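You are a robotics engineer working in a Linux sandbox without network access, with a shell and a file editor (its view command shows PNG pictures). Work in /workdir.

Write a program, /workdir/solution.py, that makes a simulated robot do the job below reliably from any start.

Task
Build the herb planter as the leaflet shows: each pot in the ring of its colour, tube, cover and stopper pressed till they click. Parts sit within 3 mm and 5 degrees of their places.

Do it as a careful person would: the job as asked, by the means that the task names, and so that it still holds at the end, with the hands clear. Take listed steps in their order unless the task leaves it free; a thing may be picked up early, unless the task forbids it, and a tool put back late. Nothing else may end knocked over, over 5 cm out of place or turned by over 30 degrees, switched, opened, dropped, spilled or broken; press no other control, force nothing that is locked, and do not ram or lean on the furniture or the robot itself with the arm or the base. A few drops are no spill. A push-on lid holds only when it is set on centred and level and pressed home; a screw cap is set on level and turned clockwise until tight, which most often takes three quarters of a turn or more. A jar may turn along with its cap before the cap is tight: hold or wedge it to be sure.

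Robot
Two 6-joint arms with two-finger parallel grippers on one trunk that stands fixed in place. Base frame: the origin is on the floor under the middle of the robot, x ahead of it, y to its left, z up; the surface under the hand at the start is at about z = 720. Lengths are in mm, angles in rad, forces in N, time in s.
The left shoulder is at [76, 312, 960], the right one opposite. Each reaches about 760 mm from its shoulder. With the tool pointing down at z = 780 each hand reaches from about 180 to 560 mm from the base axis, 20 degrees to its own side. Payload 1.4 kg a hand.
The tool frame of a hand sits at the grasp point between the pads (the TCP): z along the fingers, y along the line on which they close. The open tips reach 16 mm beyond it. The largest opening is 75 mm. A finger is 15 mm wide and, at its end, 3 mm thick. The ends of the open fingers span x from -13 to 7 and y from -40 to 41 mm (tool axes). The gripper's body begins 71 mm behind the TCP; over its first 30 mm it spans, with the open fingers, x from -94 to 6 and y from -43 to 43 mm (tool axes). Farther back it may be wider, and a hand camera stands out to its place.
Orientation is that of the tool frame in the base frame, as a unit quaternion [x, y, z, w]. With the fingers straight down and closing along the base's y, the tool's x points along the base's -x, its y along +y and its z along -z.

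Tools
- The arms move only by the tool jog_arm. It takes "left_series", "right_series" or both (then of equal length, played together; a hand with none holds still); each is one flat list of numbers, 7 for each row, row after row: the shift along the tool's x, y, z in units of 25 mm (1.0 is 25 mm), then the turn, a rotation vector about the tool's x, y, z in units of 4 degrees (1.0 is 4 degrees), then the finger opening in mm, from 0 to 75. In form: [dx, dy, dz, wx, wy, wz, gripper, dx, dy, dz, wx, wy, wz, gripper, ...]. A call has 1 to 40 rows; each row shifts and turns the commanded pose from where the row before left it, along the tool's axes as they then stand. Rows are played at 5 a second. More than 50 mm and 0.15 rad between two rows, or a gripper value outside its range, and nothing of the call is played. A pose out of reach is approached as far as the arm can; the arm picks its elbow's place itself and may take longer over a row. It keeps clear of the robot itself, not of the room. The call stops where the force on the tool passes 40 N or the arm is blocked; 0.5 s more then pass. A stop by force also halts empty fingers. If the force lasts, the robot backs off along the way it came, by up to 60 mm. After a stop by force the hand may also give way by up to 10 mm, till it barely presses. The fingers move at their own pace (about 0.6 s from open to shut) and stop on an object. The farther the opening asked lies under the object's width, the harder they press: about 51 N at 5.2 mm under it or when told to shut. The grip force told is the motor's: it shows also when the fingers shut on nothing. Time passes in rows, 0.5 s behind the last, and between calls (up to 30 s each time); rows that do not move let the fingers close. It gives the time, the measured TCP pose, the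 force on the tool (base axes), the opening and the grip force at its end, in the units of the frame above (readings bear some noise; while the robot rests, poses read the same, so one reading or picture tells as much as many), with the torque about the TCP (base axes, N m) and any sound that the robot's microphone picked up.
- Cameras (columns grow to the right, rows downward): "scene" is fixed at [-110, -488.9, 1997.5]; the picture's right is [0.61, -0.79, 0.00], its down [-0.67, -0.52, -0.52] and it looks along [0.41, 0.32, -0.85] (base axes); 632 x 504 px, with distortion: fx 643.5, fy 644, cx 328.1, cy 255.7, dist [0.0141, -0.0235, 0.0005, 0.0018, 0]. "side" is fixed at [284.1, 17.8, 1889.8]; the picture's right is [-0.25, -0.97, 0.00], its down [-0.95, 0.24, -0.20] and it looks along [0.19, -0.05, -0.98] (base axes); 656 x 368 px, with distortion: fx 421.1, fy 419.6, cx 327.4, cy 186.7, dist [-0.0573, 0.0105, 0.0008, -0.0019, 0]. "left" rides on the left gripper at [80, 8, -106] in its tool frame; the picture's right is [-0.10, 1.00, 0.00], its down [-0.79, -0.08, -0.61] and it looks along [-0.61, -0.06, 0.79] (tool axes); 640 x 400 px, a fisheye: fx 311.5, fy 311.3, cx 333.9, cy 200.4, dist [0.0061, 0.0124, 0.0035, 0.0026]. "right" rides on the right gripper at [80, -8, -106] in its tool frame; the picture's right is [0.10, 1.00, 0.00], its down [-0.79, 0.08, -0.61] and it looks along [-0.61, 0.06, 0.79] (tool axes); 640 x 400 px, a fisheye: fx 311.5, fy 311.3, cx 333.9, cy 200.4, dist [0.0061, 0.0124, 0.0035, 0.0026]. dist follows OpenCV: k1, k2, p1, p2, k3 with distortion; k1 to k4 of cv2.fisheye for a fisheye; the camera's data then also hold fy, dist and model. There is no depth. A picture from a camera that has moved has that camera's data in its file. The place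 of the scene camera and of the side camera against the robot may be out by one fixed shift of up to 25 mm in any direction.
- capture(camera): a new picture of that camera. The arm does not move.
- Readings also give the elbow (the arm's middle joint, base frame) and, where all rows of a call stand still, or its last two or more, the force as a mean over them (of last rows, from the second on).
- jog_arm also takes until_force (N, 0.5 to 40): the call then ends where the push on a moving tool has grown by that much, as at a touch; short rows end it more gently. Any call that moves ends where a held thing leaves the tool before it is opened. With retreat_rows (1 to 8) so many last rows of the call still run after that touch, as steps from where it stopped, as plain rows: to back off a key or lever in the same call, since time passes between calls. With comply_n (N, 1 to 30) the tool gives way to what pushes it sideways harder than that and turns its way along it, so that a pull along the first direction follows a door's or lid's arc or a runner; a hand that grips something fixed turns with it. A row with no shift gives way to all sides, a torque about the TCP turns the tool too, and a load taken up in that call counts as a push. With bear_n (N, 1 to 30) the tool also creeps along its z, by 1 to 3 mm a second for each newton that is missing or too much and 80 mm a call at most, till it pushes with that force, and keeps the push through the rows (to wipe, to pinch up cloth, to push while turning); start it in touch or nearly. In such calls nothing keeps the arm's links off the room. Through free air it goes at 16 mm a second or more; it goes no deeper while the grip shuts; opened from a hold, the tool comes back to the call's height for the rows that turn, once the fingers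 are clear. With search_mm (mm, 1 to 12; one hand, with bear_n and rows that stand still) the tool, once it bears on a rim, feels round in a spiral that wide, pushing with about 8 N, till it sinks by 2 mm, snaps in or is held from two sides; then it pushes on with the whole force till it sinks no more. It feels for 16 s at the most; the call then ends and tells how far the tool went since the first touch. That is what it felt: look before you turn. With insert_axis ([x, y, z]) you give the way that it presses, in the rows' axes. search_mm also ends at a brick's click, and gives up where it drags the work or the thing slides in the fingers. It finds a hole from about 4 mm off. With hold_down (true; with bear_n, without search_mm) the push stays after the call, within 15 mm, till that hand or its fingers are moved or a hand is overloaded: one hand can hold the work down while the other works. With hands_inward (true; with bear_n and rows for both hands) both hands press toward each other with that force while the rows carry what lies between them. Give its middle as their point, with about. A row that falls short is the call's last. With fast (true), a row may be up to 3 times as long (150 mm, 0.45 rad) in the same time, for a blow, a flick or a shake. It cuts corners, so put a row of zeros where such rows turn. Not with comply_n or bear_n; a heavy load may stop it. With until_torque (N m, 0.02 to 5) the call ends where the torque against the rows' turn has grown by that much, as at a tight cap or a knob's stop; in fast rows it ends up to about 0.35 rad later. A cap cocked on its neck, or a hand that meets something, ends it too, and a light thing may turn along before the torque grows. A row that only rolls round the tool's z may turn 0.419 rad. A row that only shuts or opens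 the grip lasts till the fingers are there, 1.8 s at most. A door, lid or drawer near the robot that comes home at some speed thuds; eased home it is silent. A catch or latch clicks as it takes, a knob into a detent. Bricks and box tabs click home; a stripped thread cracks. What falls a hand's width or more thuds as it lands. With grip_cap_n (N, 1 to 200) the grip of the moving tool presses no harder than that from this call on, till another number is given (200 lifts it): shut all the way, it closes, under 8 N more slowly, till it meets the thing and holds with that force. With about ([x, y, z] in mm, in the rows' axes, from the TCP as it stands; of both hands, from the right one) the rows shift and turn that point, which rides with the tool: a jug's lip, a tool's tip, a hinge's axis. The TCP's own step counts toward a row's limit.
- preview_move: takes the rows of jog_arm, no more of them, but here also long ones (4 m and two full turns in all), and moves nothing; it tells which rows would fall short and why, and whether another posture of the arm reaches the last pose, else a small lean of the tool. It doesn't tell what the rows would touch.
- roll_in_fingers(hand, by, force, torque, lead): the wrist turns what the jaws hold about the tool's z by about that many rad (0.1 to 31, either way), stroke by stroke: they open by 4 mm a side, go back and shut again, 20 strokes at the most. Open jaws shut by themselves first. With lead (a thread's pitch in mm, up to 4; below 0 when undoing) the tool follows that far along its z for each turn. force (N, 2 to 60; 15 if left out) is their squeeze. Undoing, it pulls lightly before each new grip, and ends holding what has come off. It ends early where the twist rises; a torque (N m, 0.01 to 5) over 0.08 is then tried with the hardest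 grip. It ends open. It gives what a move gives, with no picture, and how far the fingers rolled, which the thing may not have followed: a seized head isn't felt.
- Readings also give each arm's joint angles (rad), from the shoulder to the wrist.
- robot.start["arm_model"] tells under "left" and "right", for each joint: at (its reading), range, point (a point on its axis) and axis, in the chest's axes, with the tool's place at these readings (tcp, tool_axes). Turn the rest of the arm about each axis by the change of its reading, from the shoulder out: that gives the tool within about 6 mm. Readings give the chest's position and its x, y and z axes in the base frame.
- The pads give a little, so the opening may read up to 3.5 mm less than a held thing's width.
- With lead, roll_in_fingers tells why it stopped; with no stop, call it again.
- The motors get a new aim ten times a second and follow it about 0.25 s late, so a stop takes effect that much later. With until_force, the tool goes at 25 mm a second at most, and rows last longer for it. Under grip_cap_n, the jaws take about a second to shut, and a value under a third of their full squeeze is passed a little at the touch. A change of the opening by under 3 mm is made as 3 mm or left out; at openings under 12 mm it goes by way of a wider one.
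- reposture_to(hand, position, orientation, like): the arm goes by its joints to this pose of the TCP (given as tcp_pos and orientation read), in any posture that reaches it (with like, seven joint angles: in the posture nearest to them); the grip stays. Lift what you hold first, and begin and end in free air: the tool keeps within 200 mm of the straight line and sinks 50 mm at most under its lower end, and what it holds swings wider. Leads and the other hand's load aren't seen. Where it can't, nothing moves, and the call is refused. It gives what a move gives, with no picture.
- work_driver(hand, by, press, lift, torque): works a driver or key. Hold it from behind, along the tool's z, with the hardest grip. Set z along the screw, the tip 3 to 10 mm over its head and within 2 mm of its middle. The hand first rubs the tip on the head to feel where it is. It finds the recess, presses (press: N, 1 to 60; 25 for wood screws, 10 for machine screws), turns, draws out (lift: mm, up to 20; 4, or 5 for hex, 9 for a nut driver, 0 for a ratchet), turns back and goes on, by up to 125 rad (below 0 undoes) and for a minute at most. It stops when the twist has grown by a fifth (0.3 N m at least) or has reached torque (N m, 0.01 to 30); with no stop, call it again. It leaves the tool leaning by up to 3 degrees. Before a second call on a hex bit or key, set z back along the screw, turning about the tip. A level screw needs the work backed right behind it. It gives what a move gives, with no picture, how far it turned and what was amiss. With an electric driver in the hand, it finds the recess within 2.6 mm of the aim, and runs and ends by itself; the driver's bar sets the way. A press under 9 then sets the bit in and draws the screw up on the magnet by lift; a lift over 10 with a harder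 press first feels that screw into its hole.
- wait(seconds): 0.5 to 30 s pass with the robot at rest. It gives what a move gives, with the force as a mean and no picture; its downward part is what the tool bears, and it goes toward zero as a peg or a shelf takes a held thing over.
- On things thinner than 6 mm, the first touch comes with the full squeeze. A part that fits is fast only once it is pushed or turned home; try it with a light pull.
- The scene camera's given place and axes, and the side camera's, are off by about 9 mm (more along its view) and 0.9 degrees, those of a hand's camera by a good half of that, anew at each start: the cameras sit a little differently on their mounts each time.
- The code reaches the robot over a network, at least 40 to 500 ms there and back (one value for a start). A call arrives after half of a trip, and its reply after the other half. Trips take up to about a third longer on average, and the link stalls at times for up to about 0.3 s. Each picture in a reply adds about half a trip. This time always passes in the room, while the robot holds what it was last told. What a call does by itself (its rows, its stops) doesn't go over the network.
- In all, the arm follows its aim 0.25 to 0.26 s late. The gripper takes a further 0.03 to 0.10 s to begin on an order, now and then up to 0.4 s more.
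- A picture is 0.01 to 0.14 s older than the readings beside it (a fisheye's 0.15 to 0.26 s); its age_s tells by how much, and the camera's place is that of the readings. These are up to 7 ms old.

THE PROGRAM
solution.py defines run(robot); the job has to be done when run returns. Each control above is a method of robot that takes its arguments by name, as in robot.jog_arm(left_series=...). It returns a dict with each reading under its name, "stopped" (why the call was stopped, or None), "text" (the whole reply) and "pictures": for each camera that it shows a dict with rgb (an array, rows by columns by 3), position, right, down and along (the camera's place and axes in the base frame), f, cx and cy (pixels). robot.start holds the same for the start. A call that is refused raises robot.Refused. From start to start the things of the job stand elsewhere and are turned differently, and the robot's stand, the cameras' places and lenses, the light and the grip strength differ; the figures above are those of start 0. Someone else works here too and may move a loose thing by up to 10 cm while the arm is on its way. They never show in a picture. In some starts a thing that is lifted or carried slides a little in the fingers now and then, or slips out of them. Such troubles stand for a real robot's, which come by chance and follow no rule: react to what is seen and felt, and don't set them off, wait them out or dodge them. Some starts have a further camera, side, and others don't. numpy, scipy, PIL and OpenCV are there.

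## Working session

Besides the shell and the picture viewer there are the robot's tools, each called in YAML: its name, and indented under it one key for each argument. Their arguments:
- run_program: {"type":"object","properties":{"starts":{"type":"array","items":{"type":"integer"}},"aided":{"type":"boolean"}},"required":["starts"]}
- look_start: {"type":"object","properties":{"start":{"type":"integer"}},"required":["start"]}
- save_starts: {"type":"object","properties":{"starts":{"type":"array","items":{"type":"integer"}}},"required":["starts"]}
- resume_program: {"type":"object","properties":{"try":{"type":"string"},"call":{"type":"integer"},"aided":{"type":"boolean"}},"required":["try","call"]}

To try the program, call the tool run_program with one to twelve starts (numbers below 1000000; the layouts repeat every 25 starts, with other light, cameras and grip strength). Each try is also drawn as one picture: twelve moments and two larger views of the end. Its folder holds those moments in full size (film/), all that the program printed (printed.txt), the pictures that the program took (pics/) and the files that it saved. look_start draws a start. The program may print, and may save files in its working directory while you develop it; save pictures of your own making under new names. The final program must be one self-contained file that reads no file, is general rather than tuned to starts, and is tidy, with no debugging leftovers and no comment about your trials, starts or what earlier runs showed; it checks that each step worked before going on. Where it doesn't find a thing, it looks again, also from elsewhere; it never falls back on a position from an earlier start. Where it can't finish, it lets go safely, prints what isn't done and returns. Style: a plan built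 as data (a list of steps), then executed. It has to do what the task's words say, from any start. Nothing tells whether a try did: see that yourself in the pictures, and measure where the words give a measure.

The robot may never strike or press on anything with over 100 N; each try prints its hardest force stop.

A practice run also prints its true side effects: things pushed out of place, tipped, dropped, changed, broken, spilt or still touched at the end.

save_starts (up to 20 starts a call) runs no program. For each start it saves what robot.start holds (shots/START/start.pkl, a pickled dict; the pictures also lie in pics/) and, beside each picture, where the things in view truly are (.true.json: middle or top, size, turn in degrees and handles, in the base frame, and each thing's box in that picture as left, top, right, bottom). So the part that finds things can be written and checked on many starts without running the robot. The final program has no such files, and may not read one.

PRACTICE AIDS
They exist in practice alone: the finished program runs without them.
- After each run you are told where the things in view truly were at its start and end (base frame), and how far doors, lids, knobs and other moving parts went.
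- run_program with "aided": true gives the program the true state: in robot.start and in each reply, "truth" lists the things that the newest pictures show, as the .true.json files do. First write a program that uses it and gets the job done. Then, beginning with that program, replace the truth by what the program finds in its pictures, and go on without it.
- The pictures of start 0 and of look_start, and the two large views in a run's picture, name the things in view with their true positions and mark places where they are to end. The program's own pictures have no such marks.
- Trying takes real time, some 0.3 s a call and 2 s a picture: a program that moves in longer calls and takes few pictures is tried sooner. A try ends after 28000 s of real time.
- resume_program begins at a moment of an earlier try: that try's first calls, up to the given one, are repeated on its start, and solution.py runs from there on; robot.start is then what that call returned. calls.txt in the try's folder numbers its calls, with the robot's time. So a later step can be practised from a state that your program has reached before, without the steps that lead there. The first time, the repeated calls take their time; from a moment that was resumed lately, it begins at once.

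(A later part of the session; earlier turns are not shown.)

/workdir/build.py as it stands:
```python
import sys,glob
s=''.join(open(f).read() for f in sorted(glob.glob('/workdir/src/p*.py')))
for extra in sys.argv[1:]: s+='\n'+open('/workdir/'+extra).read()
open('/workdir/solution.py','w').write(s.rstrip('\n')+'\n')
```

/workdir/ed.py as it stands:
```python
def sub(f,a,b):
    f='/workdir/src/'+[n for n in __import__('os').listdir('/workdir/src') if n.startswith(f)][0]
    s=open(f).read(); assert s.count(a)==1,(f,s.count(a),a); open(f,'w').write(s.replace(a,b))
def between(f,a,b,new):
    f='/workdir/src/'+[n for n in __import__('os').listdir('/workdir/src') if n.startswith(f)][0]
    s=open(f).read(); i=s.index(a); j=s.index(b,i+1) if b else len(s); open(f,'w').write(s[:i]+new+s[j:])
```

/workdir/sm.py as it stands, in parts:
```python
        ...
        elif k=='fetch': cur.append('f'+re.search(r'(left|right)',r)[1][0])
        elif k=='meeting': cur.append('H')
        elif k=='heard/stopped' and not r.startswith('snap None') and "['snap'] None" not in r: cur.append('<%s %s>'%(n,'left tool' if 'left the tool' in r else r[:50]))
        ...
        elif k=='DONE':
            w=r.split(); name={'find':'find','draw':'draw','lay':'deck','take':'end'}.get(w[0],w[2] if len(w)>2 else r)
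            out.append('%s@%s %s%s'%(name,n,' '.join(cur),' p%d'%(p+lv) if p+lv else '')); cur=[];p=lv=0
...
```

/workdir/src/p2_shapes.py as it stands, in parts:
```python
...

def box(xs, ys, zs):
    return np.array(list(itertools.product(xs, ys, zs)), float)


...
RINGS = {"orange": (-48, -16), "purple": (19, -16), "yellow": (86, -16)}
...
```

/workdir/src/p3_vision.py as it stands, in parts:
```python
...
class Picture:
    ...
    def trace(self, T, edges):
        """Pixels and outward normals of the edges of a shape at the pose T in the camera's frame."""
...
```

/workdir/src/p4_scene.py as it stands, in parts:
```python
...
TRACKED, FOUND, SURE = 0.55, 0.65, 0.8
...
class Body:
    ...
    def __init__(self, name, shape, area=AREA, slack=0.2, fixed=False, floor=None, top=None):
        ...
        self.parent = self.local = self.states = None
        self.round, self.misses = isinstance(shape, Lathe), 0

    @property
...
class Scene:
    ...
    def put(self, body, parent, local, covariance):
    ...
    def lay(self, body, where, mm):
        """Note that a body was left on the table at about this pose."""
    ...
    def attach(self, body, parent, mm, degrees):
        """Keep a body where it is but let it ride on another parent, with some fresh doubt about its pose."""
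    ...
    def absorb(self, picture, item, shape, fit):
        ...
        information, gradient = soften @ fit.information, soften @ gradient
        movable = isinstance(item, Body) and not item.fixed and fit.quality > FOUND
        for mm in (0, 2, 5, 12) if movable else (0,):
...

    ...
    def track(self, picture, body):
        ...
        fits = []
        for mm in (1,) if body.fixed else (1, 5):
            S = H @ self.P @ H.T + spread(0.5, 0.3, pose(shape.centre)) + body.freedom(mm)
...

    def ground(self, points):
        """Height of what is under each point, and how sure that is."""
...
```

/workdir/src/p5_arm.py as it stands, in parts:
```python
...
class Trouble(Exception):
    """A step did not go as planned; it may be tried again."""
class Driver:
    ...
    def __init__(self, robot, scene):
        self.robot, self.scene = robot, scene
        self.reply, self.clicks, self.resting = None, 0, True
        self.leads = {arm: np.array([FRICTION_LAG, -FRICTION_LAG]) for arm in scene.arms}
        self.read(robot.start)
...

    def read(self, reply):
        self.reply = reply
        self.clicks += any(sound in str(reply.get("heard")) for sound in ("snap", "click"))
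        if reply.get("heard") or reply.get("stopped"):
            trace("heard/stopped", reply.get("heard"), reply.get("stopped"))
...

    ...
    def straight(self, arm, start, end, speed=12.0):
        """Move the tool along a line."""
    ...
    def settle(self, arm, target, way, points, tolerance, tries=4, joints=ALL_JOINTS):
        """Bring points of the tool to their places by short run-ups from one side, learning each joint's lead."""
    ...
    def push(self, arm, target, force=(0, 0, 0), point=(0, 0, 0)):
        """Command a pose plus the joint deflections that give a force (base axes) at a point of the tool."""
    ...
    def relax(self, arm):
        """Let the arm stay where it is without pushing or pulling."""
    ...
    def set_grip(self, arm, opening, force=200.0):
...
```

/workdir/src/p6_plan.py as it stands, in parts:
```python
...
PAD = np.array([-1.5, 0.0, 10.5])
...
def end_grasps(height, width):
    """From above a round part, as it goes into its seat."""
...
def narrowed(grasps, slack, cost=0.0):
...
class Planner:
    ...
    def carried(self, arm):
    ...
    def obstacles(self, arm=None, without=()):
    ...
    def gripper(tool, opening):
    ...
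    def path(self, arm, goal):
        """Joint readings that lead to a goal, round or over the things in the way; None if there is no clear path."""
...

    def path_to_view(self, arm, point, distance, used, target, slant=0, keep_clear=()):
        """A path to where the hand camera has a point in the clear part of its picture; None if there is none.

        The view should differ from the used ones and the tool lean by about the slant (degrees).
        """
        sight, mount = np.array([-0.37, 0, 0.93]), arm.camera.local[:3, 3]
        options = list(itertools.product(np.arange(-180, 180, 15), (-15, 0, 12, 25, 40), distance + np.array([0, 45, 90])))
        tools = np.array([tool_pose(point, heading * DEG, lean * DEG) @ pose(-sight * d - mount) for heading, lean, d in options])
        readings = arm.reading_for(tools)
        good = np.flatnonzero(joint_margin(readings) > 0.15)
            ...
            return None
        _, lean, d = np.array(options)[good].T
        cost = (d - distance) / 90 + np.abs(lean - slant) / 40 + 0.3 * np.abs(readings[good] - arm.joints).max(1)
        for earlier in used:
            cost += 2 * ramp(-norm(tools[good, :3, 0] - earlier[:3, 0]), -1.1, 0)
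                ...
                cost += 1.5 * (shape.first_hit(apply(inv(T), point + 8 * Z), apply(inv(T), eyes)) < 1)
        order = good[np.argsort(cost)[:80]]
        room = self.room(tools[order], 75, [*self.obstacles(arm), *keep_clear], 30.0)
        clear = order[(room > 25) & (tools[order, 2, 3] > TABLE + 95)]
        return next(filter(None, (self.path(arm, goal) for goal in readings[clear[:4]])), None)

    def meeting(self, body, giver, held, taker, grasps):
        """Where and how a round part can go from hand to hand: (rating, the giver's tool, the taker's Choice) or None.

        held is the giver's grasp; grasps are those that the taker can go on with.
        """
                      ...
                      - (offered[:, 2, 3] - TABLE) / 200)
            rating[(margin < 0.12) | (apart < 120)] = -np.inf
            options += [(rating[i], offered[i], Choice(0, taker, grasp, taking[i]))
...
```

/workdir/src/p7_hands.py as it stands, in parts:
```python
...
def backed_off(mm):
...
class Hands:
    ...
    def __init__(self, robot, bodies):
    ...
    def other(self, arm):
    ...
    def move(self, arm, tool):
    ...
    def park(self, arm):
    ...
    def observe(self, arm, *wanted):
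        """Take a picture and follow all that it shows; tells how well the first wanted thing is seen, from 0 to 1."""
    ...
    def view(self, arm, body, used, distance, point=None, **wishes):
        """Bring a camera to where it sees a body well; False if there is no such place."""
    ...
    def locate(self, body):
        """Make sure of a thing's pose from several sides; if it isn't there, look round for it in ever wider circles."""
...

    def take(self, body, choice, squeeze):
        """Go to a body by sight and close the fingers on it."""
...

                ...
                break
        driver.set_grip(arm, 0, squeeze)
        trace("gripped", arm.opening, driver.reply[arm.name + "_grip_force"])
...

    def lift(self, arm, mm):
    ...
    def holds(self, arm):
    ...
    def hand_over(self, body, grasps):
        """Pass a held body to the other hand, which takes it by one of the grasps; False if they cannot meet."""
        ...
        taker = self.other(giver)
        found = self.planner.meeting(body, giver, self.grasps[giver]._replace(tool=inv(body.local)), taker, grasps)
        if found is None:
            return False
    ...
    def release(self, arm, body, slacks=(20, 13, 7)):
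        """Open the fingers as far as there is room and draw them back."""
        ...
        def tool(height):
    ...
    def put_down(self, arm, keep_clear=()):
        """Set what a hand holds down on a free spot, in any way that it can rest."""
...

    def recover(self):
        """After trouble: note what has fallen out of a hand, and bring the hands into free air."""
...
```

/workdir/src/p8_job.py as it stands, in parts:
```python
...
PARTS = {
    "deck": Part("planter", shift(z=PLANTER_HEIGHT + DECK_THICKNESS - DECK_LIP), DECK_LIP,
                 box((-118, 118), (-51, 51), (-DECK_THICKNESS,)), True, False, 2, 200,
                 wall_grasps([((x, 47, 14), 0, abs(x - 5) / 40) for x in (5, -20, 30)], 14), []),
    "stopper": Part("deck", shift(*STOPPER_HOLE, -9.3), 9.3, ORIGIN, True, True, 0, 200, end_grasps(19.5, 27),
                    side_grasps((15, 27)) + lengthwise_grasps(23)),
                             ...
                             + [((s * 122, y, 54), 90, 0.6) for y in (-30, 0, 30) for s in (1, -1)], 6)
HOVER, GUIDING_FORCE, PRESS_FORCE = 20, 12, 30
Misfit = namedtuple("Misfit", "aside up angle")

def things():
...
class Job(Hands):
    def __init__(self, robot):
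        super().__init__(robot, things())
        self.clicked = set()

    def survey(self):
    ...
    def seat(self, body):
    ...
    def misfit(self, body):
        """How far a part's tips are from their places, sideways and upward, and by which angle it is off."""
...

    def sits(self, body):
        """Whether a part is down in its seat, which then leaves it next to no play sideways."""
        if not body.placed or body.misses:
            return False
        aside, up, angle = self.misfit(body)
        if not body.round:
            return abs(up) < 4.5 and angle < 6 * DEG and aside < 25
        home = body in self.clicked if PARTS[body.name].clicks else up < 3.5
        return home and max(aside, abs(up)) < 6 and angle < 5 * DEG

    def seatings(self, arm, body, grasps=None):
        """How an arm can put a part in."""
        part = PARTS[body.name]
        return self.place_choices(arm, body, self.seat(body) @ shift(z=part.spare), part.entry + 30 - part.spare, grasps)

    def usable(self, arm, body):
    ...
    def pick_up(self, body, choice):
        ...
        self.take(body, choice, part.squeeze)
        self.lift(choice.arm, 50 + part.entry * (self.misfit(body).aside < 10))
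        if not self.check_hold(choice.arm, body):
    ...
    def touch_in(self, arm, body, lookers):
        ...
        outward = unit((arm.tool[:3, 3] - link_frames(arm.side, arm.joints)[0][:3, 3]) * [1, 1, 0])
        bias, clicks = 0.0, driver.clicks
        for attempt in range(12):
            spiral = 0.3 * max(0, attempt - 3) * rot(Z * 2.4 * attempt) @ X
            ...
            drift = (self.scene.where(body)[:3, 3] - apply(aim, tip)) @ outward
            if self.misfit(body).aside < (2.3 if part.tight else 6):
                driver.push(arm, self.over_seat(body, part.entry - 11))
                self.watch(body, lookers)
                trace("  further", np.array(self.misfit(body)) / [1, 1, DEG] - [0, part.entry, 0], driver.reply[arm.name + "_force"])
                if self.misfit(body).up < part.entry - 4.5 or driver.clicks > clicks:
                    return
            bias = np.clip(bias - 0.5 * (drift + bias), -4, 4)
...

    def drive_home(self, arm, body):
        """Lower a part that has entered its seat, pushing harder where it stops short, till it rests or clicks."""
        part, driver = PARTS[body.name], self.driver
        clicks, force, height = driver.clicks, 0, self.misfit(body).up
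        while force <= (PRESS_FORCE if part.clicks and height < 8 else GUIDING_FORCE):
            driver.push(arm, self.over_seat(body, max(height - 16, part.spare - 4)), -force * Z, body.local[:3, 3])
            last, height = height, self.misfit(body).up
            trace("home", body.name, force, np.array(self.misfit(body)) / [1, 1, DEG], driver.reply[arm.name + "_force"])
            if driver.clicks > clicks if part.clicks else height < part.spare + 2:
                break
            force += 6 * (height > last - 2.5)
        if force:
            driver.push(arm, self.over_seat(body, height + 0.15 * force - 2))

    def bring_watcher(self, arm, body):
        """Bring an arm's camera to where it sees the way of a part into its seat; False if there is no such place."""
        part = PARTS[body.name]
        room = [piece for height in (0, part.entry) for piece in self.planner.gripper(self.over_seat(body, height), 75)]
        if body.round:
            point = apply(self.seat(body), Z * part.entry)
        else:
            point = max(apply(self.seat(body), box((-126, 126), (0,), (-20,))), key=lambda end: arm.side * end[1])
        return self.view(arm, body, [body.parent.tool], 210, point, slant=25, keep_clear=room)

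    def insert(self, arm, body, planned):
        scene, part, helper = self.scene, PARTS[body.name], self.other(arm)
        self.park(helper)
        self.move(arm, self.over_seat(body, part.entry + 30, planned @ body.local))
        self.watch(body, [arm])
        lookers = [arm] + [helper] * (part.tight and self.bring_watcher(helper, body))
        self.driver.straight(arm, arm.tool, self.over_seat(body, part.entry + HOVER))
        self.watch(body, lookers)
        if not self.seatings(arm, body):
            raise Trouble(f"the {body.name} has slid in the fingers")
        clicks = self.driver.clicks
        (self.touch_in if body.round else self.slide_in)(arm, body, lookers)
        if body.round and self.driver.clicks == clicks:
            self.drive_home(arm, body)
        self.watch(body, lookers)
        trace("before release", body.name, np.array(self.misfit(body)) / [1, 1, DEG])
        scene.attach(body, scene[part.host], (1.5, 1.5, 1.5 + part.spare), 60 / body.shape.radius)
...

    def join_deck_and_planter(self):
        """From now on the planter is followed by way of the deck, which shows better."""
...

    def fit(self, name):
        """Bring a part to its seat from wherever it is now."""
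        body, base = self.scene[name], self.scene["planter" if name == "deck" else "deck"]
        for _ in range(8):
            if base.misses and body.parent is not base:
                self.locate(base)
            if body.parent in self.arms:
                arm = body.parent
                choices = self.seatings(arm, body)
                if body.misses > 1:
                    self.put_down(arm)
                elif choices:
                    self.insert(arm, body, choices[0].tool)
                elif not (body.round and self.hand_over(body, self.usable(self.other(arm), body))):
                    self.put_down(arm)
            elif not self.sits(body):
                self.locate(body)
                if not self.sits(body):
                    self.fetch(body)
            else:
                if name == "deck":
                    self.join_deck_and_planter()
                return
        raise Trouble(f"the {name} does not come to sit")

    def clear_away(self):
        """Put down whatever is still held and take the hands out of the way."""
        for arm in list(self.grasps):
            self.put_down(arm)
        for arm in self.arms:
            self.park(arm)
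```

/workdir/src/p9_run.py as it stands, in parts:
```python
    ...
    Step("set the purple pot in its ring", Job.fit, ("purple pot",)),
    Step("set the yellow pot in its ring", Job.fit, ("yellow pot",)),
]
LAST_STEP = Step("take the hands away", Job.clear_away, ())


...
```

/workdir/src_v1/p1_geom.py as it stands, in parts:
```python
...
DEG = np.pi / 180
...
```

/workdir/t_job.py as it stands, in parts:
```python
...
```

```bash
cd /workdir && cp -r src src_022 && python - <<'E'
from ed import *
# --- click bookkeeping, crowding
sub('p4','''        self.round, self.misses = isinstance(shape, Lathe), 0
''','''        self.round, self.misses, self.locked = isinstance(shape, Lathe), 0, False
''')
sub('p4','''movable = isinstance(item, Body) and not item.fixed and fit.quality > FOUND''','''movable = isinstance(item, Body) and not item.fixed and not item.locked and fit.quality > FOUND''')
sub('p4','''for mm in (1,) if body.fixed else (1, 5):''','''for mm in (1,) if body.fixed or body.locked else (1, 5):''')
sub('p5','''        self.reply, self.clicks, self.resting = None, 0, True
''','''        self.reply, self.resting = None, True
        self.pressed = None  # the body that a click would come from
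        self.crowded = 0  # how often the robot has found its arms too near each other
''')
sub('p5','''        self.clicks += any(sound in str(reply.get("heard")) for sound in ("snap", "click"))
''','''        self.crowded += "meet the other arm" in reply.get("text", "")
        if self.pressed and any(sound in str(reply.get("heard")) for sound in ("snap", "click")):
            self.pressed.locked = True
''')
# --- planner
sub('p6','''    def path_to_view(self, arm, point, distance, used, target, slant=0, keep_clear=()):
        """A path to where the hand camera has a point in the clear part of its picture; None if there is none.

        The view should differ from the used ones and the tool lean by about the slant (degrees).
        """
        sight, mount = np.array([-0.37, 0, 0.93]), arm.camera.local[:3, 3]
        options = list(itertools.product(np.arange(-180, 180, 15), (-15, 0, 12, 25, 40), distance + np.array([0, 45, 90])))
        tools = np.array([tool_pose(point, heading * DEG, lean * DEG) @ pose(-sight * d - mount) for heading, lean, d in options])
''','''    def path_to_view(self, arm, point, distance, used, target, slant=0, keep_clear=(), clearance=25.0):
        """A path to where the hand camera has a point in the clear part of its picture; None if there is none.

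        The view should differ from the used ones and the tool lean by about the slant (degrees).
        """
        mount = arm.camera.local[:3, 3]
        options = box(np.arange(-180, 180, 15), (-15, 0, 12, 25, 40, 55), distance + np.array([0, 45, 90]), (0, -0.5, 0.5))
        tools = np.array([tool_pose(point, heading * DEG, lean * DEG) @ pose(-unit([-0.37, aside, 0.93]) * d - mount)
                          for heading, lean, d, aside in options])
''')
sub('p6','''        _, lean, d = np.array(options)[good].T
        cost = (d - distance) / 90 + np.abs(lean - slant) / 40 + 0.3 * np.abs(readings[good] - arm.joints).max(1)
''','''        _, lean, d, aside = options[good].T
        cost = (d - distance) / 90 + np.abs(lean - slant) / 40 + 1.5 * np.abs(aside) + 0.3 * np.abs(readings[good] - arm.joints).max(1)
''')
sub('p6','''        order = good[np.argsort(cost)[:80]]
        room = self.room(tools[order], 75, [*self.obstacles(arm), *keep_clear], 30.0)
        clear = order[(room > 25) & (tools[order, 2, 3] > TABLE + 95)]
        return next(filter(None, (self.path(arm, goal) for goal in readings[clear[:4]])), None)
''','''        order = good[np.argsort(cost)]
        order = order[tools[order, 2, 3] > TABLE + 95]
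        clear = (i for i in order if self.room(tools[[i]], 75, self.obstacles(arm), 30.0)[0] > 25
                 and self.room(tools[[i]], 75, keep_clear, clearance + 5, False)[0] > clearance)
        return next(filter(None, (self.path(arm, readings[i]) for i in itertools.islice(clear, 5))), None)
''')
sub('p2','''def box(xs, ys, zs):
    return np.array(list(itertools.product(xs, ys, zs)), float)''','''def box(*ranges):
    return np.array(list(itertools.product(*ranges)), float)''')
sub('p6','''    def meeting(self, body, giver, held, taker, grasps):''','''    def meeting(self, body, giver, held, taker, grasps, spacing=120):''')
sub('p6','''held is the giver's grasp; grasps are those that the taker can go on with.''','''held is the giver's grasp; grasps are those that the taker can go on with; the wrists stay the spacing apart.''')
sub('p6','''(apart < 120)]''','''(apart < spacing)]''')
sub('p7','''        found = self.planner.meeting(body, giver, self.grasps[giver]._replace(tool=inv(body.local)), taker, grasps)
''','''        held = self.grasps[giver]._replace(tool=inv(body.local))
        found = self.planner.meeting(body, giver, held, taker, grasps, 120 + 25 * self.driver.crowded)
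''')
E
grep -n "obstacles(arm)" src/p6_plan.py; cat plan_all.py
```

```text
126:        obstacles = self.obstacles(arm)
184:        clear = (i for i in order if self.room(tools[[i]], 75, self.obstacles(arm), 30.0)[0] > 25
# offline check of the planning on layouts, from the true places (lying parts get a random direction); seed>0 also displaces things
from lib import *
import sys,time
class Fake:
    Refused=Exception
    def __init__(s,n): s.start=pickle.load(open(f'/workdir/shots/{n%25}/start.pkl','rb'))
def setup(n,seed=0):
    rng=np.random.default_rng(seed*100+n); job=Job(Fake(n)); sc=job.scene; T=truth0(n)
    T.setdefault('herb pot board',dict(centre=[470,260,725],yaw=-90,tilt=0,foot_top_z=[720,730]))
    for arm in job.arms: arm.joints=arm.reading_for(station(arm,*HOME)); arm.grip=arm.opening=75
    for name in ['pot board','parts board','cups','planter','deck','float','tube','cover','orange pot','purple pot','yellow pot','stopper']:
        b=sc[name]
        if name=='cups': sc.put(b,sc['parts board'],np.eye(4),0); continue
        t=T[TRUE[name]]; best=(-99,None)
        for k in range(60):
            c=np.array(t['centre']); z0=t['foot_top_z'][0]
            if seed and name not in('float','deck','planter') and not b.fixed: c=c+rng.uniform(0,70)*rot(Z*rng.uniform(0,7))@X
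            if b.round and 60<t['tilt']<120:
                a=(t['yaw']-90)*DEG if name=='tube' and t['tilt']==88 and not seed else rng.uniform(0,6.28)
                R=turn(Z,a)@b.shape.rests[-1][0]
            else: R=turn(Z,t['yaw']*DEG)@b.shape.rests[0][0]
            m=apply(R,b.shape.centre); W=pose((c[0]-m[0],c[1]-m[1],TABLE if b.floor else sc.ground(c[None])[0][0]))@R
            g=job.planner.gaps(W[None],b.shape.points,[(o.shape,sc.where(o)) for o in sc.known() if 'board' not in o.name],False)[0]
            if g>best[0]: best=(g,W)
            if g>(5 if seed else -1) or not b.round or name=='float': break
        sc.put(b,None,best[1],0)
    job.front=max(apply(b.local,b.shape.corners)[:,0].min() for b in sc.known() if 'board' in b.name)-45
    return job
def moved(job):
    sc=job.scene; pl=sc['planter']; notes=[]
    for _ in range(5):
        start=pl.local; goal,bl=job.berth(); bl=[b for b in bl if b.name!='deck']
        if not bl: break
        b=bl[0]; st=sc.where(b); ok=False; picks=job.picks(b)[:12]
        for where in itertools.islice(job.free_spots(b,st,apply(st,b.shape.centre),[(pl.shape,T) for T in between(start,goal,16)]),60):
            if any(job.place_choices(c.arm,b,where,45,[c.grasp]) for c in picks): b.local=where; ok=True; break
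        notes.append('aside %s %s'%(b.name,ok or 'NONE'))
        if not ok: break
    pl.local=goal; notes.append('%d,%d'%tuple(goal[:2,3]))
    return notes
if __name__=='__main__':
  seed=int(sys.argv[1])
  for n in map(int,sys.argv[2:]):
    job=setup(n,seed); sc=job.scene; t0=time.time(); out=moved(job)
    for step in PLAN[2:]:
        name=step.arguments[0]; b=sc[name]
        lying=[o for o in sc.known() if o.round and not o.parent and abs(o.local[2,2])<.5]
        c=job.best_pick(b); how=''
        if c is None: c=job.best_pick(b,lying); how='!'
        if c is None: c=job.any_pick(b,lying); how='PUT'
        if c is None or how or c.rating<-1:
            m=apply(b.local,b.shape.centre)
            out.append('%s:%s@%d,%d'%(name[:4],'NONE' if c is None else '%s%s%.1f'%(c.arm.name[0],how,c.rating),*m[:2]))
        sc.put(b,sc[PARTS[name].host],PARTS[name].seat,0)
        if name=='deck': b.top=798
    print(n,*out,'%ds'%(time.time()-t0),flush=True)
```

```bash
cd /workdir && python - <<'E'
from ed import *
between('p6','''        order = good[np.argsort(cost)]
''','''    def meeting(''','''        order = good[np.argsort(cost)]
        clear = (i for some in np.array_split(order, 1 + len(order) // 40) for i in
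                 some[(tools[some, 2, 3] > TABLE + 95) & (self.room(tools[some], 75, self.obstacles(arm), 30.0) > 25)
                      & (self.room(tools[some], 75, keep_clear, clearance + 5, False) > clearance)])
        return next(filter(None, (self.path(arm, readings[i]) for i in itertools.islice(clear, 5))), None)

''')
# ---- take: split off the approach
between('p7','''    def take(self, body, choice, squeeze):''','''        driver.set_grip(arm, 0, squeeze)''','''    def approach(self, body, choice):
        """Bring the open fingers round a body by sight."""
        arm, grasp, scene, driver = choice.arm, choice.grasp, self.scene, self.driver
        planned = choice.tool @ inv(grasp.tool)

        def target():
            now = scene.where(body)
            if norm(now[:3, 3] - planned[:3, 3]) > 25 or angle_between(now[:3, 2], planned[:3, 2]) > 20 * DEG:
                raise Trouble(f"the {body.name} has moved")
            return (spun_like(now, planned) if body.round else now) @ grasp.tool

        arm.grip, self.taker = grasp.opening, arm
        self.move(arm, target() @ shift(z=-55))
        if not self.observe(arm, body):
            raise Trouble(f"the {body.name} is not before the fingers")
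        driver.straight(arm, arm.tool, target() @ shift(z=-28))
        if not self.observe(arm, body) and body.misses:
            raise Trouble(f"the {body.name} is not before the fingers")
        for _ in range(3):
            driver.straight(arm, arm.tool, target() @ shift(z=-8))
            driver.settle(arm, target(), target()[:3, 2], PAD, 1.6)
            if not self.observe(arm, body) and body.misses:
                raise Trouble(f"the {body.name} is not between the fingers")
            miss = apply(inv(arm.tool) @ target(), PAD) - PAD
            trace("take miss", body.name, miss)
            if np.all(np.abs(miss) < (2, 2.5, 2)):
                break

    def take(self, body, choice, squeeze):
        """Go to a body and close the fingers on it."""
        arm, grasp, scene, driver = choice.arm, choice.grasp, self.scene, self.driver
        self.approach(body, choice)
''')
s=open('src/p7_hands.py').read(); i=s.index('    def recover(self):'); open('src/p7_hands.py','w').write(s[:i]+'''    def note_loss(self, arm, body):
        """A body has fallen out of a hand; it will be looked for below it."""
        scene = self.scene
        del self.grasps[arm]
        where = scene.where(body)
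        point = apply(where, body.shape.centre)
        rest = spun_like(body.shape.rests[0][0], where)
        scene.lay(body, pose((*point[:2], scene.ground(point[None])[0][0])) @ rest, 10)
        body.misses = 1
        self.driver.set_grip(arm, 30)

''')
# ---- job
sub('p8','''    def __init__(self, robot):
        super().__init__(robot, things())
        self.clicked = set()
''','''    def __init__(self, robot):
        super().__init__(robot, things())
''')
sub('p8','''HOVER, GUIDING_FORCE, PRESS_FORCE = 20, 12, 30
''','''# Where fingertips can bear on a part that stands in its seat: on the tube's collar, on the others' tops.
PRESSES = {"stopper": narrowed(end_grasps(31, 0)[:5], 0), "tube": end_grasps(82.5, 26)[:5], "cover": narrowed(end_grasps(57, 0)[:5], 0)}
HOVER, GUIDING_FORCE, GRIPPED_FORCE, PRESS_FORCES = 20, 12, 24, (12, 20, 28, 35, 48)
''')
between('p8','''    def sits(self, body):''','''    def seatings(''','''    def sits(self, body):
        """Whether a part is down in its seat, which then leaves it next to no play sideways."""
        if PARTS[body.name].clicks or not body.placed or body.misses:
            return body.locked
        aside, up, angle = self.misfit(body)
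        if body.round:
            return -6 < up < 3.5 and aside < 6 and angle < 5 * DEG
        return abs(up) < 4.5 and angle < 6 * DEG and aside < 25

    def depth(self, body):
        """How far a part has gone into its seat; 0 if it is elsewhere."""
        aside, up, angle = self.misfit(body)
        return max(0, PARTS[body.name].entry - up) if aside < 10 and up > -15 and angle < 15 * DEG else 0

''')
sub('p8','''self.lift(choice.arm, 50 + part.entry * (self.misfit(body).aside < 10))''','''self.lift(choice.arm, 50 + self.depth(body))''')
sub('p8','''        bias, clicks = 0.0, driver.clicks
''','''        bias = 0.0
''')
sub('p8','''            if self.misfit(body).aside < (2.3 if part.tight else 6):
''','''            if body.locked or self.misfit(body).aside < (2.3 if part.tight else 6) + 2.5 * (self.depth(body) > 3.5):
''')
sub('p8','''                if self.misfit(body).up < part.entry - 4.5 or driver.clicks > clicks:
''','''                if self.depth(body) > 4.5 or body.locked:
''')
between('p8','''    def drive_home(''','''    def join_deck_and_planter(''','''    def drive_home(self, arm, body):
        """Lower a part that has entered its seat, pushing harder where it stops short, till it rests, clicks or slides."""
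        part, driver = PARTS[body.name], self.driver
        force, height = 0, self.misfit(body).up
        while not body.locked and height > -6 and force <= (GRIPPED_FORCE if part.clicks and height < 8 else GUIDING_FORCE):
            driver.push(arm, self.over_seat(body, max(height - 16, part.spare - 4)), -force * Z, body.local[:3, 3])
            last, height = height, self.misfit(body).up
            trace("home", body.name, force, np.array(self.misfit(body)) / [1, 1, DEG], driver.reply[arm.name + "_force"])
            if not part.clicks and height < part.spare + 2:
                break
            force += 6 * (height > last - 2.5)
        if force:
            driver.push(arm, self.over_seat(body, height + 0.15 * force - 2))

    def press_home(self, body):
        """Press on a part that stands in its seat with the fingertips; tells whether it clicked."""
        scene, driver = self.scene, self.driver
        choices = [choice for arm in self.arms
                   for choice in self.choices(arm, body, scene.where(body), PRESSES[body.name], [backed_off(55)], [scene["float"]])]
        if not choices:
            return False
        choice = max(choices, key=lambda choice: choice.rating)
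        arm, driver.pressed = choice.arm, body
        self.park(self.other(arm))
        self.approach(body, choice)
        above = arm.tool
        try:
            driver.set_grip(arm, 0, 15)
            for force in PRESS_FORCES:
                driver.push(arm, shift(z=-4 - max(0, self.misfit(body).up)) @ above, -force * Z, PAD)
                trace("press", body.name, force, apply(inv(self.seat(body)) @ arm.tool, PAD), driver.reply[arm.name + "_force"])
                if body.locked:
                    break
        finally:
            driver.relax(arm)
            driver.set_grip(arm, choice.grasp.opening)
            driver.straight(arm, arm.tool, above @ shift(z=-50))
        if body.locked:
            scene.put(body, scene[PARTS[body.name].host], spun_like(PARTS[body.name].seat, body.local), spread(0.3, 0.3))
        return body.locked

    def bring_watcher(self, arm, body):
        """Bring an arm's camera to where it sees the way of a part into its seat; False if there is no such place."""
        part = PARTS[body.name]
        room = [piece for height in (part.entry - 12, part.entry + 25) for piece in self.planner.gripper(self.over_seat(body, height), 75)]
        if body.round:
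            point = apply(self.seat(body), Z * part.entry)
        else:
            point = max(apply(self.seat(body), box((-126, 126), (0,), (-20,))), key=lambda end: arm.side * end[1])
        return self.view(arm, body, [body.parent.tool], 210, point, slant=25, keep_clear=room, clearance=30 + 12 * self.driver.crowded)

    def insert(self, arm, body, planned):
        part, helper = PARTS[body.name], self.other(arm)
        self.park(helper)
        self.move(arm, self.over_seat(body, part.entry + 30, planned @ body.local))
        self.watch(body, [arm])
        lookers = [arm] + [helper] * (part.tight and self.bring_watcher(helper, body))
        trace("lookers", len(lookers))
        self.driver.straight(arm, arm.tool, self.over_seat(body, part.entry + HOVER))
        self.watch(body, lookers)
        if not self.seatings(arm, body):
            raise Trouble(f"the {body.name} has slid in the fingers")
        self.driver.pressed = body if part.clicks else None
        if body.round:
            self.touch_in(arm, body, lookers)
            if part.entry > 15:
                self.park(helper)
                lookers = [arm]
            self.drive_home(arm, body)
        else:
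            self.slide_in(arm, body, lookers)
        self.watch(body, lookers)
        self.leave_in_seat(arm, body)
        for looker in lookers:
            self.observe(looker, body, self.scene[part.host])
        trace("released", body.name, np.array(self.misfit(body)) / [1, 1, DEG])

    def leave_in_seat(self, arm, body):
        scene, part = self.scene, PARTS[body.name]
        trace("before release", body.name, np.array(self.misfit(body)) / [1, 1, DEG])
        scene.attach(body, scene[part.host], (1.5, 1.5, 1.5 + part.spare), 60 / body.shape.radius)
        if body.locked or body.round and not part.clicks and self.misfit(body).up < part.spare + 4:
            scene.put(body, scene[part.host], spun_like(part.seat, body.local), spread(0.3, 0.3) if body.locked else spread(1.2, 1.5))
        self.release(arm, body)

''')
between('p8','''    def fit(self, name):''','''    def clear_away(''','''    def fit(self, name):
        """Bring a part to its seat from wherever it is now."""
        body, base = self.scene[name], self.scene["planter" if name == "deck" else "deck"]
        for _ in range(8):
            if base.misses and body.parent is not base:
                self.locate(base)
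            if body.parent in self.arms:
                arm = body.parent
                choices = self.seatings(arm, body)
                if body.misses > 1:
                    self.put_down(arm)
                elif choices:
                    self.insert(arm, body, choices[0].tool)
                elif not (body.round and self.hand_over(body, self.usable(self.other(arm), body))):
                    self.put_down(arm)
            elif not self.sits(body):
                self.locate(body)
                started = PARTS[name].clicks and self.depth(body) > 2 and self.misfit(body).up < 8
                if not (self.sits(body) or started and self.press_home(body)):
                    self.fetch(body)
            else:
                if name == "deck":
                    self.join_deck_and_planter()
                return
        raise Trouble(f"the {name} does not come to sit")

    def recover(self):
        """After trouble: note what has fallen out of a hand, and bring the hands into free air."""
        driver = self.driver
        driver.rest()
        for arm in list(self.grasps):
            body = next(iter(self.planner.carried(arm)), None)
            if body is None:
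                self.release(arm, None, (12,))
            elif body.locked:
                self.leave_in_seat(arm, body)
            elif not self.holds(arm):
                self.note_loss(arm, body)
        for arm in sorted(self.arms, key=lambda arm: arm in self.grasps):
            if arm in self.grasps:
                self.lift(arm, max(45, 25 + self.depth(self.planner.carried(arm)[0])))
            elif self.planner.room(arm.tool[None], arm.opening, self.planner.obstacles(arm), 30.0)[0] < 25:
                driver.straight(arm, arm.tool, arm.tool @ shift(z=-45))

''')
E
```

```text
(no output)
```

```bash
cd /workdir && python - <<'E'
from ed import *
sub('p8','''                started = PARTS[name].clicks and self.depth(body) > 2 and self.misfit(body).up < 8
                if not (self.sits(body) or started and self.press_home(body)):
                    self.fetch(body)
''','''                if PARTS[name].clicks and self.depth(body) > PARTS[name].entry - 6:
                    self.press_home(body)
                elif not self.sits(body):
                    self.fetch(body)
''')
between('p8','''    def press_home(''','''    def bring_watcher(''','''    def press_home(self, body):
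        """Press on a part that stands in its seat with the fingertips till it clicks."""
        scene, driver, part = self.scene, self.driver, PARTS[body.name]
        choices = [choice for arm in self.arms for choice in self.choices(arm, body, scene.where(body), PRESSES[body.name], [backed_off(55)])]
        if not choices:
            raise Trouble(f"there is no way to press the {body.name}")
        choice = max(choices, key=lambda choice: choice.rating)
        arm, driver.pressed = choice.arm, body
        self.park(self.other(arm))
        self.approach(body, choice)
        above = arm.tool
        try:
            driver.set_grip(arm, 0)
            for force in itertools.takewhile(lambda _: not body.locked, PRESS_FORCES):
                driver.push(arm, shift(z=-4 - max(0, self.misfit(body).up)) @ above, -force * Z, PAD)
                trace("press", body.name, force, apply(inv(self.seat(body)) @ arm.tool, PAD), driver.reply[arm.name + "_force"])
        finally:
            driver.relax(arm)
            driver.set_grip(arm, choice.grasp.opening)
            driver.straight(arm, arm.tool, above @ shift(z=-50))
            if body.locked:
                scene.put(body, scene[part.host], spun_like(part.seat, body.local), spread(0.3, 0.3))
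        if not body.locked:
            raise Trouble(f"the {body.name} does not click")

''')
sub('p8','''    def recover(self):''','''    def check_deck(self):
        """Measure anew whether the deck lies down in the planter, and lay it in again if it doesn't."""
        scene, deck, planter = self.scene, self.scene["deck"], self.scene["planter"]
        if planter.fixed:
            now, planter.fixed = scene.where(planter), False
            scene.lay(planter, pose((*now[:2, 3], TABLE), rot(Z * yaw_of(now))), 3)
            scene.attach(deck, planter, 3, 1.5)
            self.locate(planter)
            self.locate(deck)
            trace("deck check", (apply(inv(self.seat(deck)) @ scene.where(deck), PARTS["deck"].tips) - PARTS["deck"].tips).ravel(), deck.misses)
        self.fit("deck")

    def check_pots(self):
        for colour in RINGS:
            self.locate(self.scene[colour + " pot"])
            trace("pot check", colour, np.array(self.misfit(self.scene[colour + " pot"])) / [1, 1, DEG])
            self.fit(colour + " pot")

    def recover(self):''')
sub('p9','''    Step("set the yellow pot in its ring", Job.fit, ("yellow pot",)),
''','''    Step("set the yellow pot in its ring", Job.fit, ("yellow pot",)),
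    Step("check that the deck still lies flat", Job.check_deck, ()),
    Step("check that the pots still sit", Job.check_pots, ()),
''')
E
sed -i "s/{'find':'find','draw':'draw','lay':'deck','take':'end'}/{'find':'find','draw':'draw','lay':'deck','take':'end','check':'chk'}/" sm.py
sed -i "s/        elif k=='meeting': cur.append('H')/        elif k=='meeting': cur.append('H')\n        elif k=='press': cur.append('P'+r.split()[1])\n        elif k=='lookers' and r=='1' and len(out)<7: cur.append('noW')/" sm.py
cat > t_press.py <<'E'
GRIPPED_FORCE=0
E
python build.py rec.py t_job.py && python -c "import solution" && export OMP_NUM_THREADS=1 && timeout 500 python plan_all.py 0 2 5
```

```text
Traceback (most recent call last):
  File "/workdir/plan_all.py", line 46, in <module>
    name=step.arguments[0]; b=sc[name]
         ~~~~~~~~~~~~~~^^^
IndexError: tuple index out of range
```

```bash
cd /workdir && sed -i 's/for step in PLAN\[2:\]:/for step in PLAN[2:10]:/' plan_all.py && export OMP_NUM_THREADS=1 && timeout 500 python plan_all.py 0 2 5; python build.py rec.py t_job.py t_press.py; cat t_job.py | head -3
```

```text
2 375,-10 stop:l-3.1@619,156 13s
5 375,14 tube:r-1.7@616,-408 11s
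_run=run
def run(robot):
    import time
```

run_program:
  starts: [2,3,8,15,10,13]
  aided: true

```text
start 2: the program ran to its end; ended at 859 s after 491 calls; force stops 0; side effects: none; picture: runs/023_start2/film.png
truly, at the start (base frame, mm): teal planter middle [544.0, -7.0, 755.0], turned -90.0 degrees; planter deck middle [372.0, -290.0, 751.0], turned -90.0 degrees; basil pot middle [536.0, 255.0, 778.0], turned 154.0 degrees; purple basil pot middle [307.0, 180.0, 777.0], turned -100.0 degrees; oregano pot middle [353.0, 371.0, 776.0], turned -174.0 degrees; level float middle [532.0, -299.0, 779.0], turned -90.0 degrees; gauge tube middle [530.0, -368.0, 745.0], turned 119.0 degrees; gauge cover middle [480.0, -250.0, 747.0], turned -107.0 degrees; filler stopper middle [619.0, 156.0, 733.0], turned -28.0 degrees; herb pot board middle [439.0, 286.0, 725.0], turned -91.0 degrees; planter parts board middle [452.0, -290.0, 734.0], turned -90.0 degrees
truly, at the end (base frame, mm): teal planter middle [391.0, -8.0, 755.0], turned -91.0 degrees; planter deck middle [392.0, -9.0, 803.0], turned -91.0 degrees; basil pot middle [536.0, 255.0, 778.0], turned 154.0 degrees; purple basil pot middle [307.0, 180.0, 777.0], turned -100.0 degrees; oregano pot middle [353.0, 371.0, 776.0], turned -174.0 degrees; level float middle [532.0, -299.0, 779.0], turned -90.0 degrees; gauge tube middle [530.0, -368.0, 745.0], turned 119.0 degrees; gauge cover middle [477.0, -249.0, 746.0], turned 168.0 degrees; filler stopper middle [366.0, 92.0, 800.0], turned -4.0 degrees; herb pot board middle [439.0, 286.0, 725.0], turned -91.0 degrees; planter parts board middle [452.0, -290.0, 734.0], turned -90.0 degrees; red towel middle [499.0, 552.0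, 742.0], its own corners [[456.0, 447.0, 746.0], [588.0, 487.0, 723.0], [509.0, 514.0, 780.0], [400.0, 659.0, 723.0]], 19% lying open
press the stopper in: the stopper has slid in the fingers
press the tube in: there is no way to grip the tube
press the tube in: there is no way to grip the tube
press the tube in: there is no way to grip the tube
press the tube in: there is no way to grip the tube
press the tube in: there is no way to grip the tube
press the tube in: there is no way to grip the tube
Not done: press the tube in; stand the float in the tube; press the cover on; set the orange pot in its ring; set the purple pot in its ring; set the yellow pot in its ring; check that the deck still lies flat; check that the pots still sit

start 3: the program ran to its end; ended at 688 s after 345 calls; force stops 0; side effects: none; picture: runs/023_start3/film.png
truly, at the start (base frame, mm): teal planter middle [565.0, 0.0, 755.0], turned -90.0 degrees; planter deck middle [349.0, -377.0, 751.0], turned -128.0 degrees; basil pot middle [528.0, 302.0, 778.0], turned 72.0 degrees; purple basil pot middle [394.0, 230.0, 777.0], turned -99.0 degrees; oregano pot middle [624.0, 295.0, 776.0], turned 91.0 degrees; level float middle [515.0, -314.0, 779.0], turned -96.0 degrees; gauge tube middle [535.0, -365.0, 745.0], turned -107.0 degrees; gauge cover middle [416.0, -175.0, 747.0], turned -13.0 degrees; filler stopper middle [571.0, 194.0, 741.0], turned -81.0 degrees; herb pot board middle [470.0, 282.0, 725.0], turned -88.0 degrees; planter parts board middle [436.0, -295.0, 734.0], turned -96.0 degrees; red towel middle [499.0, 552.0, 742.0], its own corners [[456.0, 447.0, 746.0], [587.0, 487.0, 723.0], [509.0, 514.0, 780.0], [400.0, 660.0, 723.0]], 19%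 lying open
truly, at the end (base frame, mm): teal planter middle [391.0, -11.0, 755.0], turned -91.0 degrees; planter deck middle [391.0, -12.0, 803.0], turned -90.0 degrees; basil pot middle [528.0, 302.0, 778.0], turned 72.0 degrees; purple basil pot middle [394.0, 230.0, 777.0], turned -99.0 degrees; oregano pot middle [624.0, 295.0, 776.0], turned 91.0 degrees; level float middle [515.0, -314.0, 779.0], turned -96.0 degrees; gauge tube middle [535.0, -365.0, 745.0], turned -107.0 degrees; gauge cover middle [416.0, -171.0, 747.0], turned 92.0 degrees; filler stopper middle [364.0, 88.0, 800.0], turned -171.0 degrees; planter parts board middle [436.0, -295.0, 734.0], turned -96.0 degrees; herb pot board middle [470.0, 282.0, 725.0], turned -88.0 degrees; red towel middle [499.0, 552.0, 742.0], its own corners [[456.0, 447.0, 746.0], [587.0, 487.0, 723.0], [509.0, 514.0, 780.0], [400.0, 660.0, 723.0]], 19% lying open
press the tube in: there is no way to grip the tube
press the tube in: there is no way to grip the tube
press the tube in: there is no way to grip the tube
press the tube in: there is no way to grip the tube
press the tube in: there is no way to grip the tube
press the tube in: there is no way to grip the tube
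Not done: press the tube in; stand the float in the tube; press the cover on; set the orange pot in its ring; set the purple pot in its ring; set the yellow pot in its ring; check that the deck still lies flat; check that the pots still sit

start 8: the program ran to its end; ended at 786 s after 376 calls; force stops 0; side effects: none; picture: runs/023_start8/film.png
truly, at the start (base frame, mm): teal planter middle [565.0, 0.0, 755.0], turned -90.0 degrees; planter deck middle [321.0, -317.0, 751.0], turned -79.0 degrees; basil pot middle [531.0, 178.0, 778.0], turned 119.0 degrees; purple basil pot middle [426.0, 164.0, 777.0], turned 95.0 degrees; oregano pot middle [347.0, 106.0, 747.0], turned 9.0 degrees; level float middle [525.0, -295.0, 779.0], turned -84.0 degrees; gauge tube middle [509.0, -379.0, 745.0], turned 144.0 degrees; gauge cover middle [440.0, -289.0, 747.0], turned -38.0 degrees; filler stopper middle [367.0, 220.0, 741.0], turned 117.0 degrees; herb pot board middle [431.0, 289.0, 725.0], turned -91.0 degrees; planter parts board middle [444.0, -293.0, 734.0], turned -84.0 degrees
truly, at the end (base frame, mm): teal planter middle [377.0, -17.0, 755.0], turned -92.0 degrees; planter deck middle [377.0, -18.0, 803.0], turned -92.0 degrees; basil pot middle [531.0, 178.0, 778.0], turned 119.0 degrees; purple basil pot middle [426.0, 164.0, 777.0], turned 95.0 degrees; oregano pot middle [494.0, 282.0, 757.0], turned -114.0 degrees; level float middle [525.0, -295.0, 779.0], turned -84.0 degrees; gauge tube middle [509.0, -379.0, 745.0], turned 144.0 degrees; gauge cover middle [442.0, -286.0, 747.0], turned 59.0 degrees; filler stopper middle [352.0, 82.0, 800.0], turned 132.0 degrees; herb pot board middle [431.0, 289.0, 725.0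], turned -91.0 degrees; planter parts board middle [444.0, -293.0, 734.0], turned -84.0 degrees; red towel middle [499.0, 552.0, 742.0], its own corners [[456.0, 447.0, 746.0], [588.0, 487.0, 723.0], [509.0, 514.0, 780.0], [400.0, 659.0, 723.0]], 19% lying open
press the tube in: there is no way to grip the tube
press the tube in: there is no way to grip the tube
press the tube in: there is no way to grip the tube
press the tube in: there is no way to grip the tube
press the tube in: there is no way to grip the tube
press the tube in: there is no way to grip the tube
Not done: press the tube in; stand the float in the tube; press the cover on; set the orange pot in its ring; set the purple pot in its ring; set the yellow pot in its ring; check that the deck still lies flat; check that the pots still sit

start 15: the program ran to its end; ended at 1508 s after 937 calls; force stops 0; side effects: none; picture: runs/023_start15/film.png
truly, at the start (base frame, mm): teal planter middle [538.0, -74.0, 755.0], turned -95.0 degrees; planter deck middle [327.0, -264.0, 751.0], turned -92.0 degrees; basil pot middle [445.0, 233.0, 778.0], turned -27.0 degrees; purple basil pot middle [458.0, 110.0, 777.0], turned 13.0 degrees; oregano pot middle [376.0, 123.0, 776.0], turned -57.0 degrees; level float middle [513.0, -419.0, 779.0], turned -91.0 degrees; gauge tube middle [571.0, -295.0, 744.0], turned 46.0 degrees; gauge cover middle [465.0, -438.0, 747.0], turned 19.0 degrees; filler stopper middle [535.0, 257.0, 741.0], turned -19.0 degrees; planter parts board middle [433.0, -407.0, 734.0], turned -91.0 degrees; herb pot board middle [455.0, 240.0, 725.0], turned -90.0 degrees
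truly, at the end (base frame, mm): teal planter middle [390.0, -86.0, 755.0], turned -90.0 degrees; planter deck middle [389.0, -86.0, 803.0], turned -90.0 degrees; basil pot middle [373.0, -39.0, 800.0], turned -118.0 degrees; purple basil pot middle [374.0, -105.0, 799.0], turned -16.0 degrees; oregano pot middle [373.0, -173.0, 798.0], turned -84.0 degrees; level float middle [412.0, 14.0, 790.0], turned -30.0 degrees; gauge tube middle [412.0, 14.0, 780.0], turned 117.0 degrees; gauge cover middle [412.0, 14.0, 838.0], turned -163.0 degrees; filler stopper middle [362.0, 14.0, 800.0], turned 120.0 degrees; planter parts board middle [434.0, -407.0, 734.0], turned -91.0 degrees; herb pot board middle [455.0, 240.0, 725.0], turned -90.0 degrees; red towel middle [499.0, 502.0, 742.0], its own corners [[456.0, 397.0, 746.0], [588.0, 437.0, 723.0], [509.0, 464.0, 780.0], [400.0, 609.0, 723.0]], 19% lying open
press the stopper in: the left arm was stopped on its way
press the tube in: there is no way to grip the tube
press the tube in: the tube is not before the fingers
The planter is built.

start 10: the program ran to its end; ended at 668 s after 328 calls; force stops 0; side effects: none; picture: runs/023_start10/film.png
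truly, at the start (base frame, mm): teal planter middle [546.0, -49.0, 755.0], turned -83.0 degrees; planter deck middle [375.0, -388.0, 751.0], turned 81.0 degrees; basil pot middle [296.0, 216.0, 778.0], turned -118.0 degrees; purple basil pot middle [483.0, 165.0, 777.0], turned -28.0 degrees; oregano pot middle [384.0, 319.0, 776.0], turned 113.0 degrees; level float middle [528.0, -370.0, 779.0], turned -96.0 degrees; gauge tube middle [539.0, -420.0, 745.0], turned 73.0 degrees; gauge cover middle [477.0, -442.0, 747.0], turned 56.0 degrees; filler stopper middle [458.0, 296.0, 741.0], turned 148.0 degrees; planter parts board middle [449.0, -352.0, 734.0], turned -96.0 degrees; herb pot board middle [438.0, 236.0, 725.0], turned -90.0 degrees
truly, at the end (base frame, mm): teal planter middle [383.0, -41.0, 755.0], turned -92.0 degrees; planter deck middle [383.0, -40.0, 803.0], turned -91.0 degrees; basil pot middle [296.0, 216.0, 778.0], turned -118.0 degrees; purple basil pot middle [483.0, 165.0, 777.0], turned -28.0 degrees; oregano pot middle [384.0, 319.0, 776.0], turned 113.0 degrees; level float middle [528.0, -370.0, 779.0], turned -96.0 degrees; gauge tube middle [539.0, -420.0, 745.0], turned 73.0 degrees; gauge cover middle [480.0, -445.0, 747.0], turned -43.0 degrees; filler stopper middle [357.0, 60.0, 800.0], turned 31.0 degrees; planter parts board middle [449.0, -352.0, 734.0], turned -96.0 degrees; herb pot board middle [438.0, 236.0, 725.0], turned -90.0 degrees; red towel middle [499.0, 502.0, 742.0], its own corners [[456.0, 397.0, 746.0], [588.0, 437.0, 723.0], [509.0, 464.0, 780.0], [400.0, 609.0, 723.0]], 19% lying open
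press the tube in: there is no way to grip the tube
press the tube in: there is no way to grip the tube
press the tube in: there is no way to grip the tube
press the tube in: the tube is not before the fingers
press the tube in: the tube is not before the fingers
press the tube in: the tube is not before the fingers
Not done: press the tube in; stand the float in the tube; press the cover on; set the orange pot in its ring; set the purple pot in its ring; set the yellow pot in its ring; check that the deck still lies flat; check that the pots still sit

start 13: the program ran to its end; ended at 651 s after 409 calls; force stops 0; side effects: none; picture: runs/023_start13/film.png
truly, at the start (base frame, mm): teal planter middle [515.0, 0.0, 755.0], turned -90.0 degrees; planter deck middle [270.0, -291.0, 751.0], turned 76.0 degrees; basil pot middle [415.0, 156.0, 778.0], turned 180.0 degrees; purple basil pot middle [650.0, 233.0, 746.0], turned -80.0 degrees; oregano pot middle [307.0, 220.0, 776.0], turned 180.0 degrees; level float middle [468.0, -311.0, 779.0], turned -96.0 degrees; gauge tube middle [513.0, -183.0, 744.0], turned 62.0 degrees; gauge cover middle [484.0, -363.0, 747.0], turned -164.0 degrees; filler stopper middle [338.0, 319.0, 741.0], turned 51.0 degrees; herb pot board middle [413.0, 281.0, 725.0], turned -88.0 degrees; planter parts board middle [390.0, -292.0, 734.0], turned -96.0 degrees; red towel middle [449.0, 552.0, 742.0], its own corners [[406.0, 447.0, 746.0], [538.0, 487.0, 723.0], [459.0, 514.0, 780.0], [350.0, 660.0, 723.0]], 19% lying open
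truly, at the end (base frame, mm): teal planter middle [382.0, -5.0, 755.0], turned -90.0 degrees; planter deck middle [382.0, -6.0, 803.0], turned -89.0 degrees; basil pot middle [415.0, 156.0, 778.0], turned 180.0 degrees; purple basil pot middle [650.0, 233.0, 746.0], turned -80.0 degrees; oregano pot middle [307.0, 220.0, 776.0], turned 180.0 degrees; level float middle [468.0, -311.0, 779.0], turned -96.0 degrees; gauge tube middle [403.0, 95.0, 780.0], turned 124.0 degrees; gauge cover middle [483.0, -359.0, 747.0], turned 110.0 degrees; filler stopper middle [353.0, 94.0, 800.0], turned -36.0 degrees; herb pot board middle [413.0, 281.0, 725.0], turned -88.0 degrees; planter parts board middle [390.0, -292.0, 734.0], turned -96.0 degrees; red towel middle [449.0, 552.0, 742.0], its own corners [[406.0, 447.0, 746.0], [538.0, 487.0, 723.0], [459.0, 514.0, 780.0], [350.0, 660.0, 723.0]], 19% lying open
press the stopper in: the stopper is not before the fingers
stand the float in the tube: the left arm was stopped on its way
stand the float in the tube: the left arm was stopped on its way
stand the float in the tube: the left arm was stopped on its way
stand the float in the tube: the left arm was stopped on its way
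stand the float in the tube: the left arm was stopped on its way
stand the float in the tube: the left arm was stopped on its way
Not done: stand the float in the tube; press the cover on; set the orange pot in its ring; set the purple pot in its ring; set the yellow pot in its ring; check that the deck still lies flat; check that the pots still sit
```

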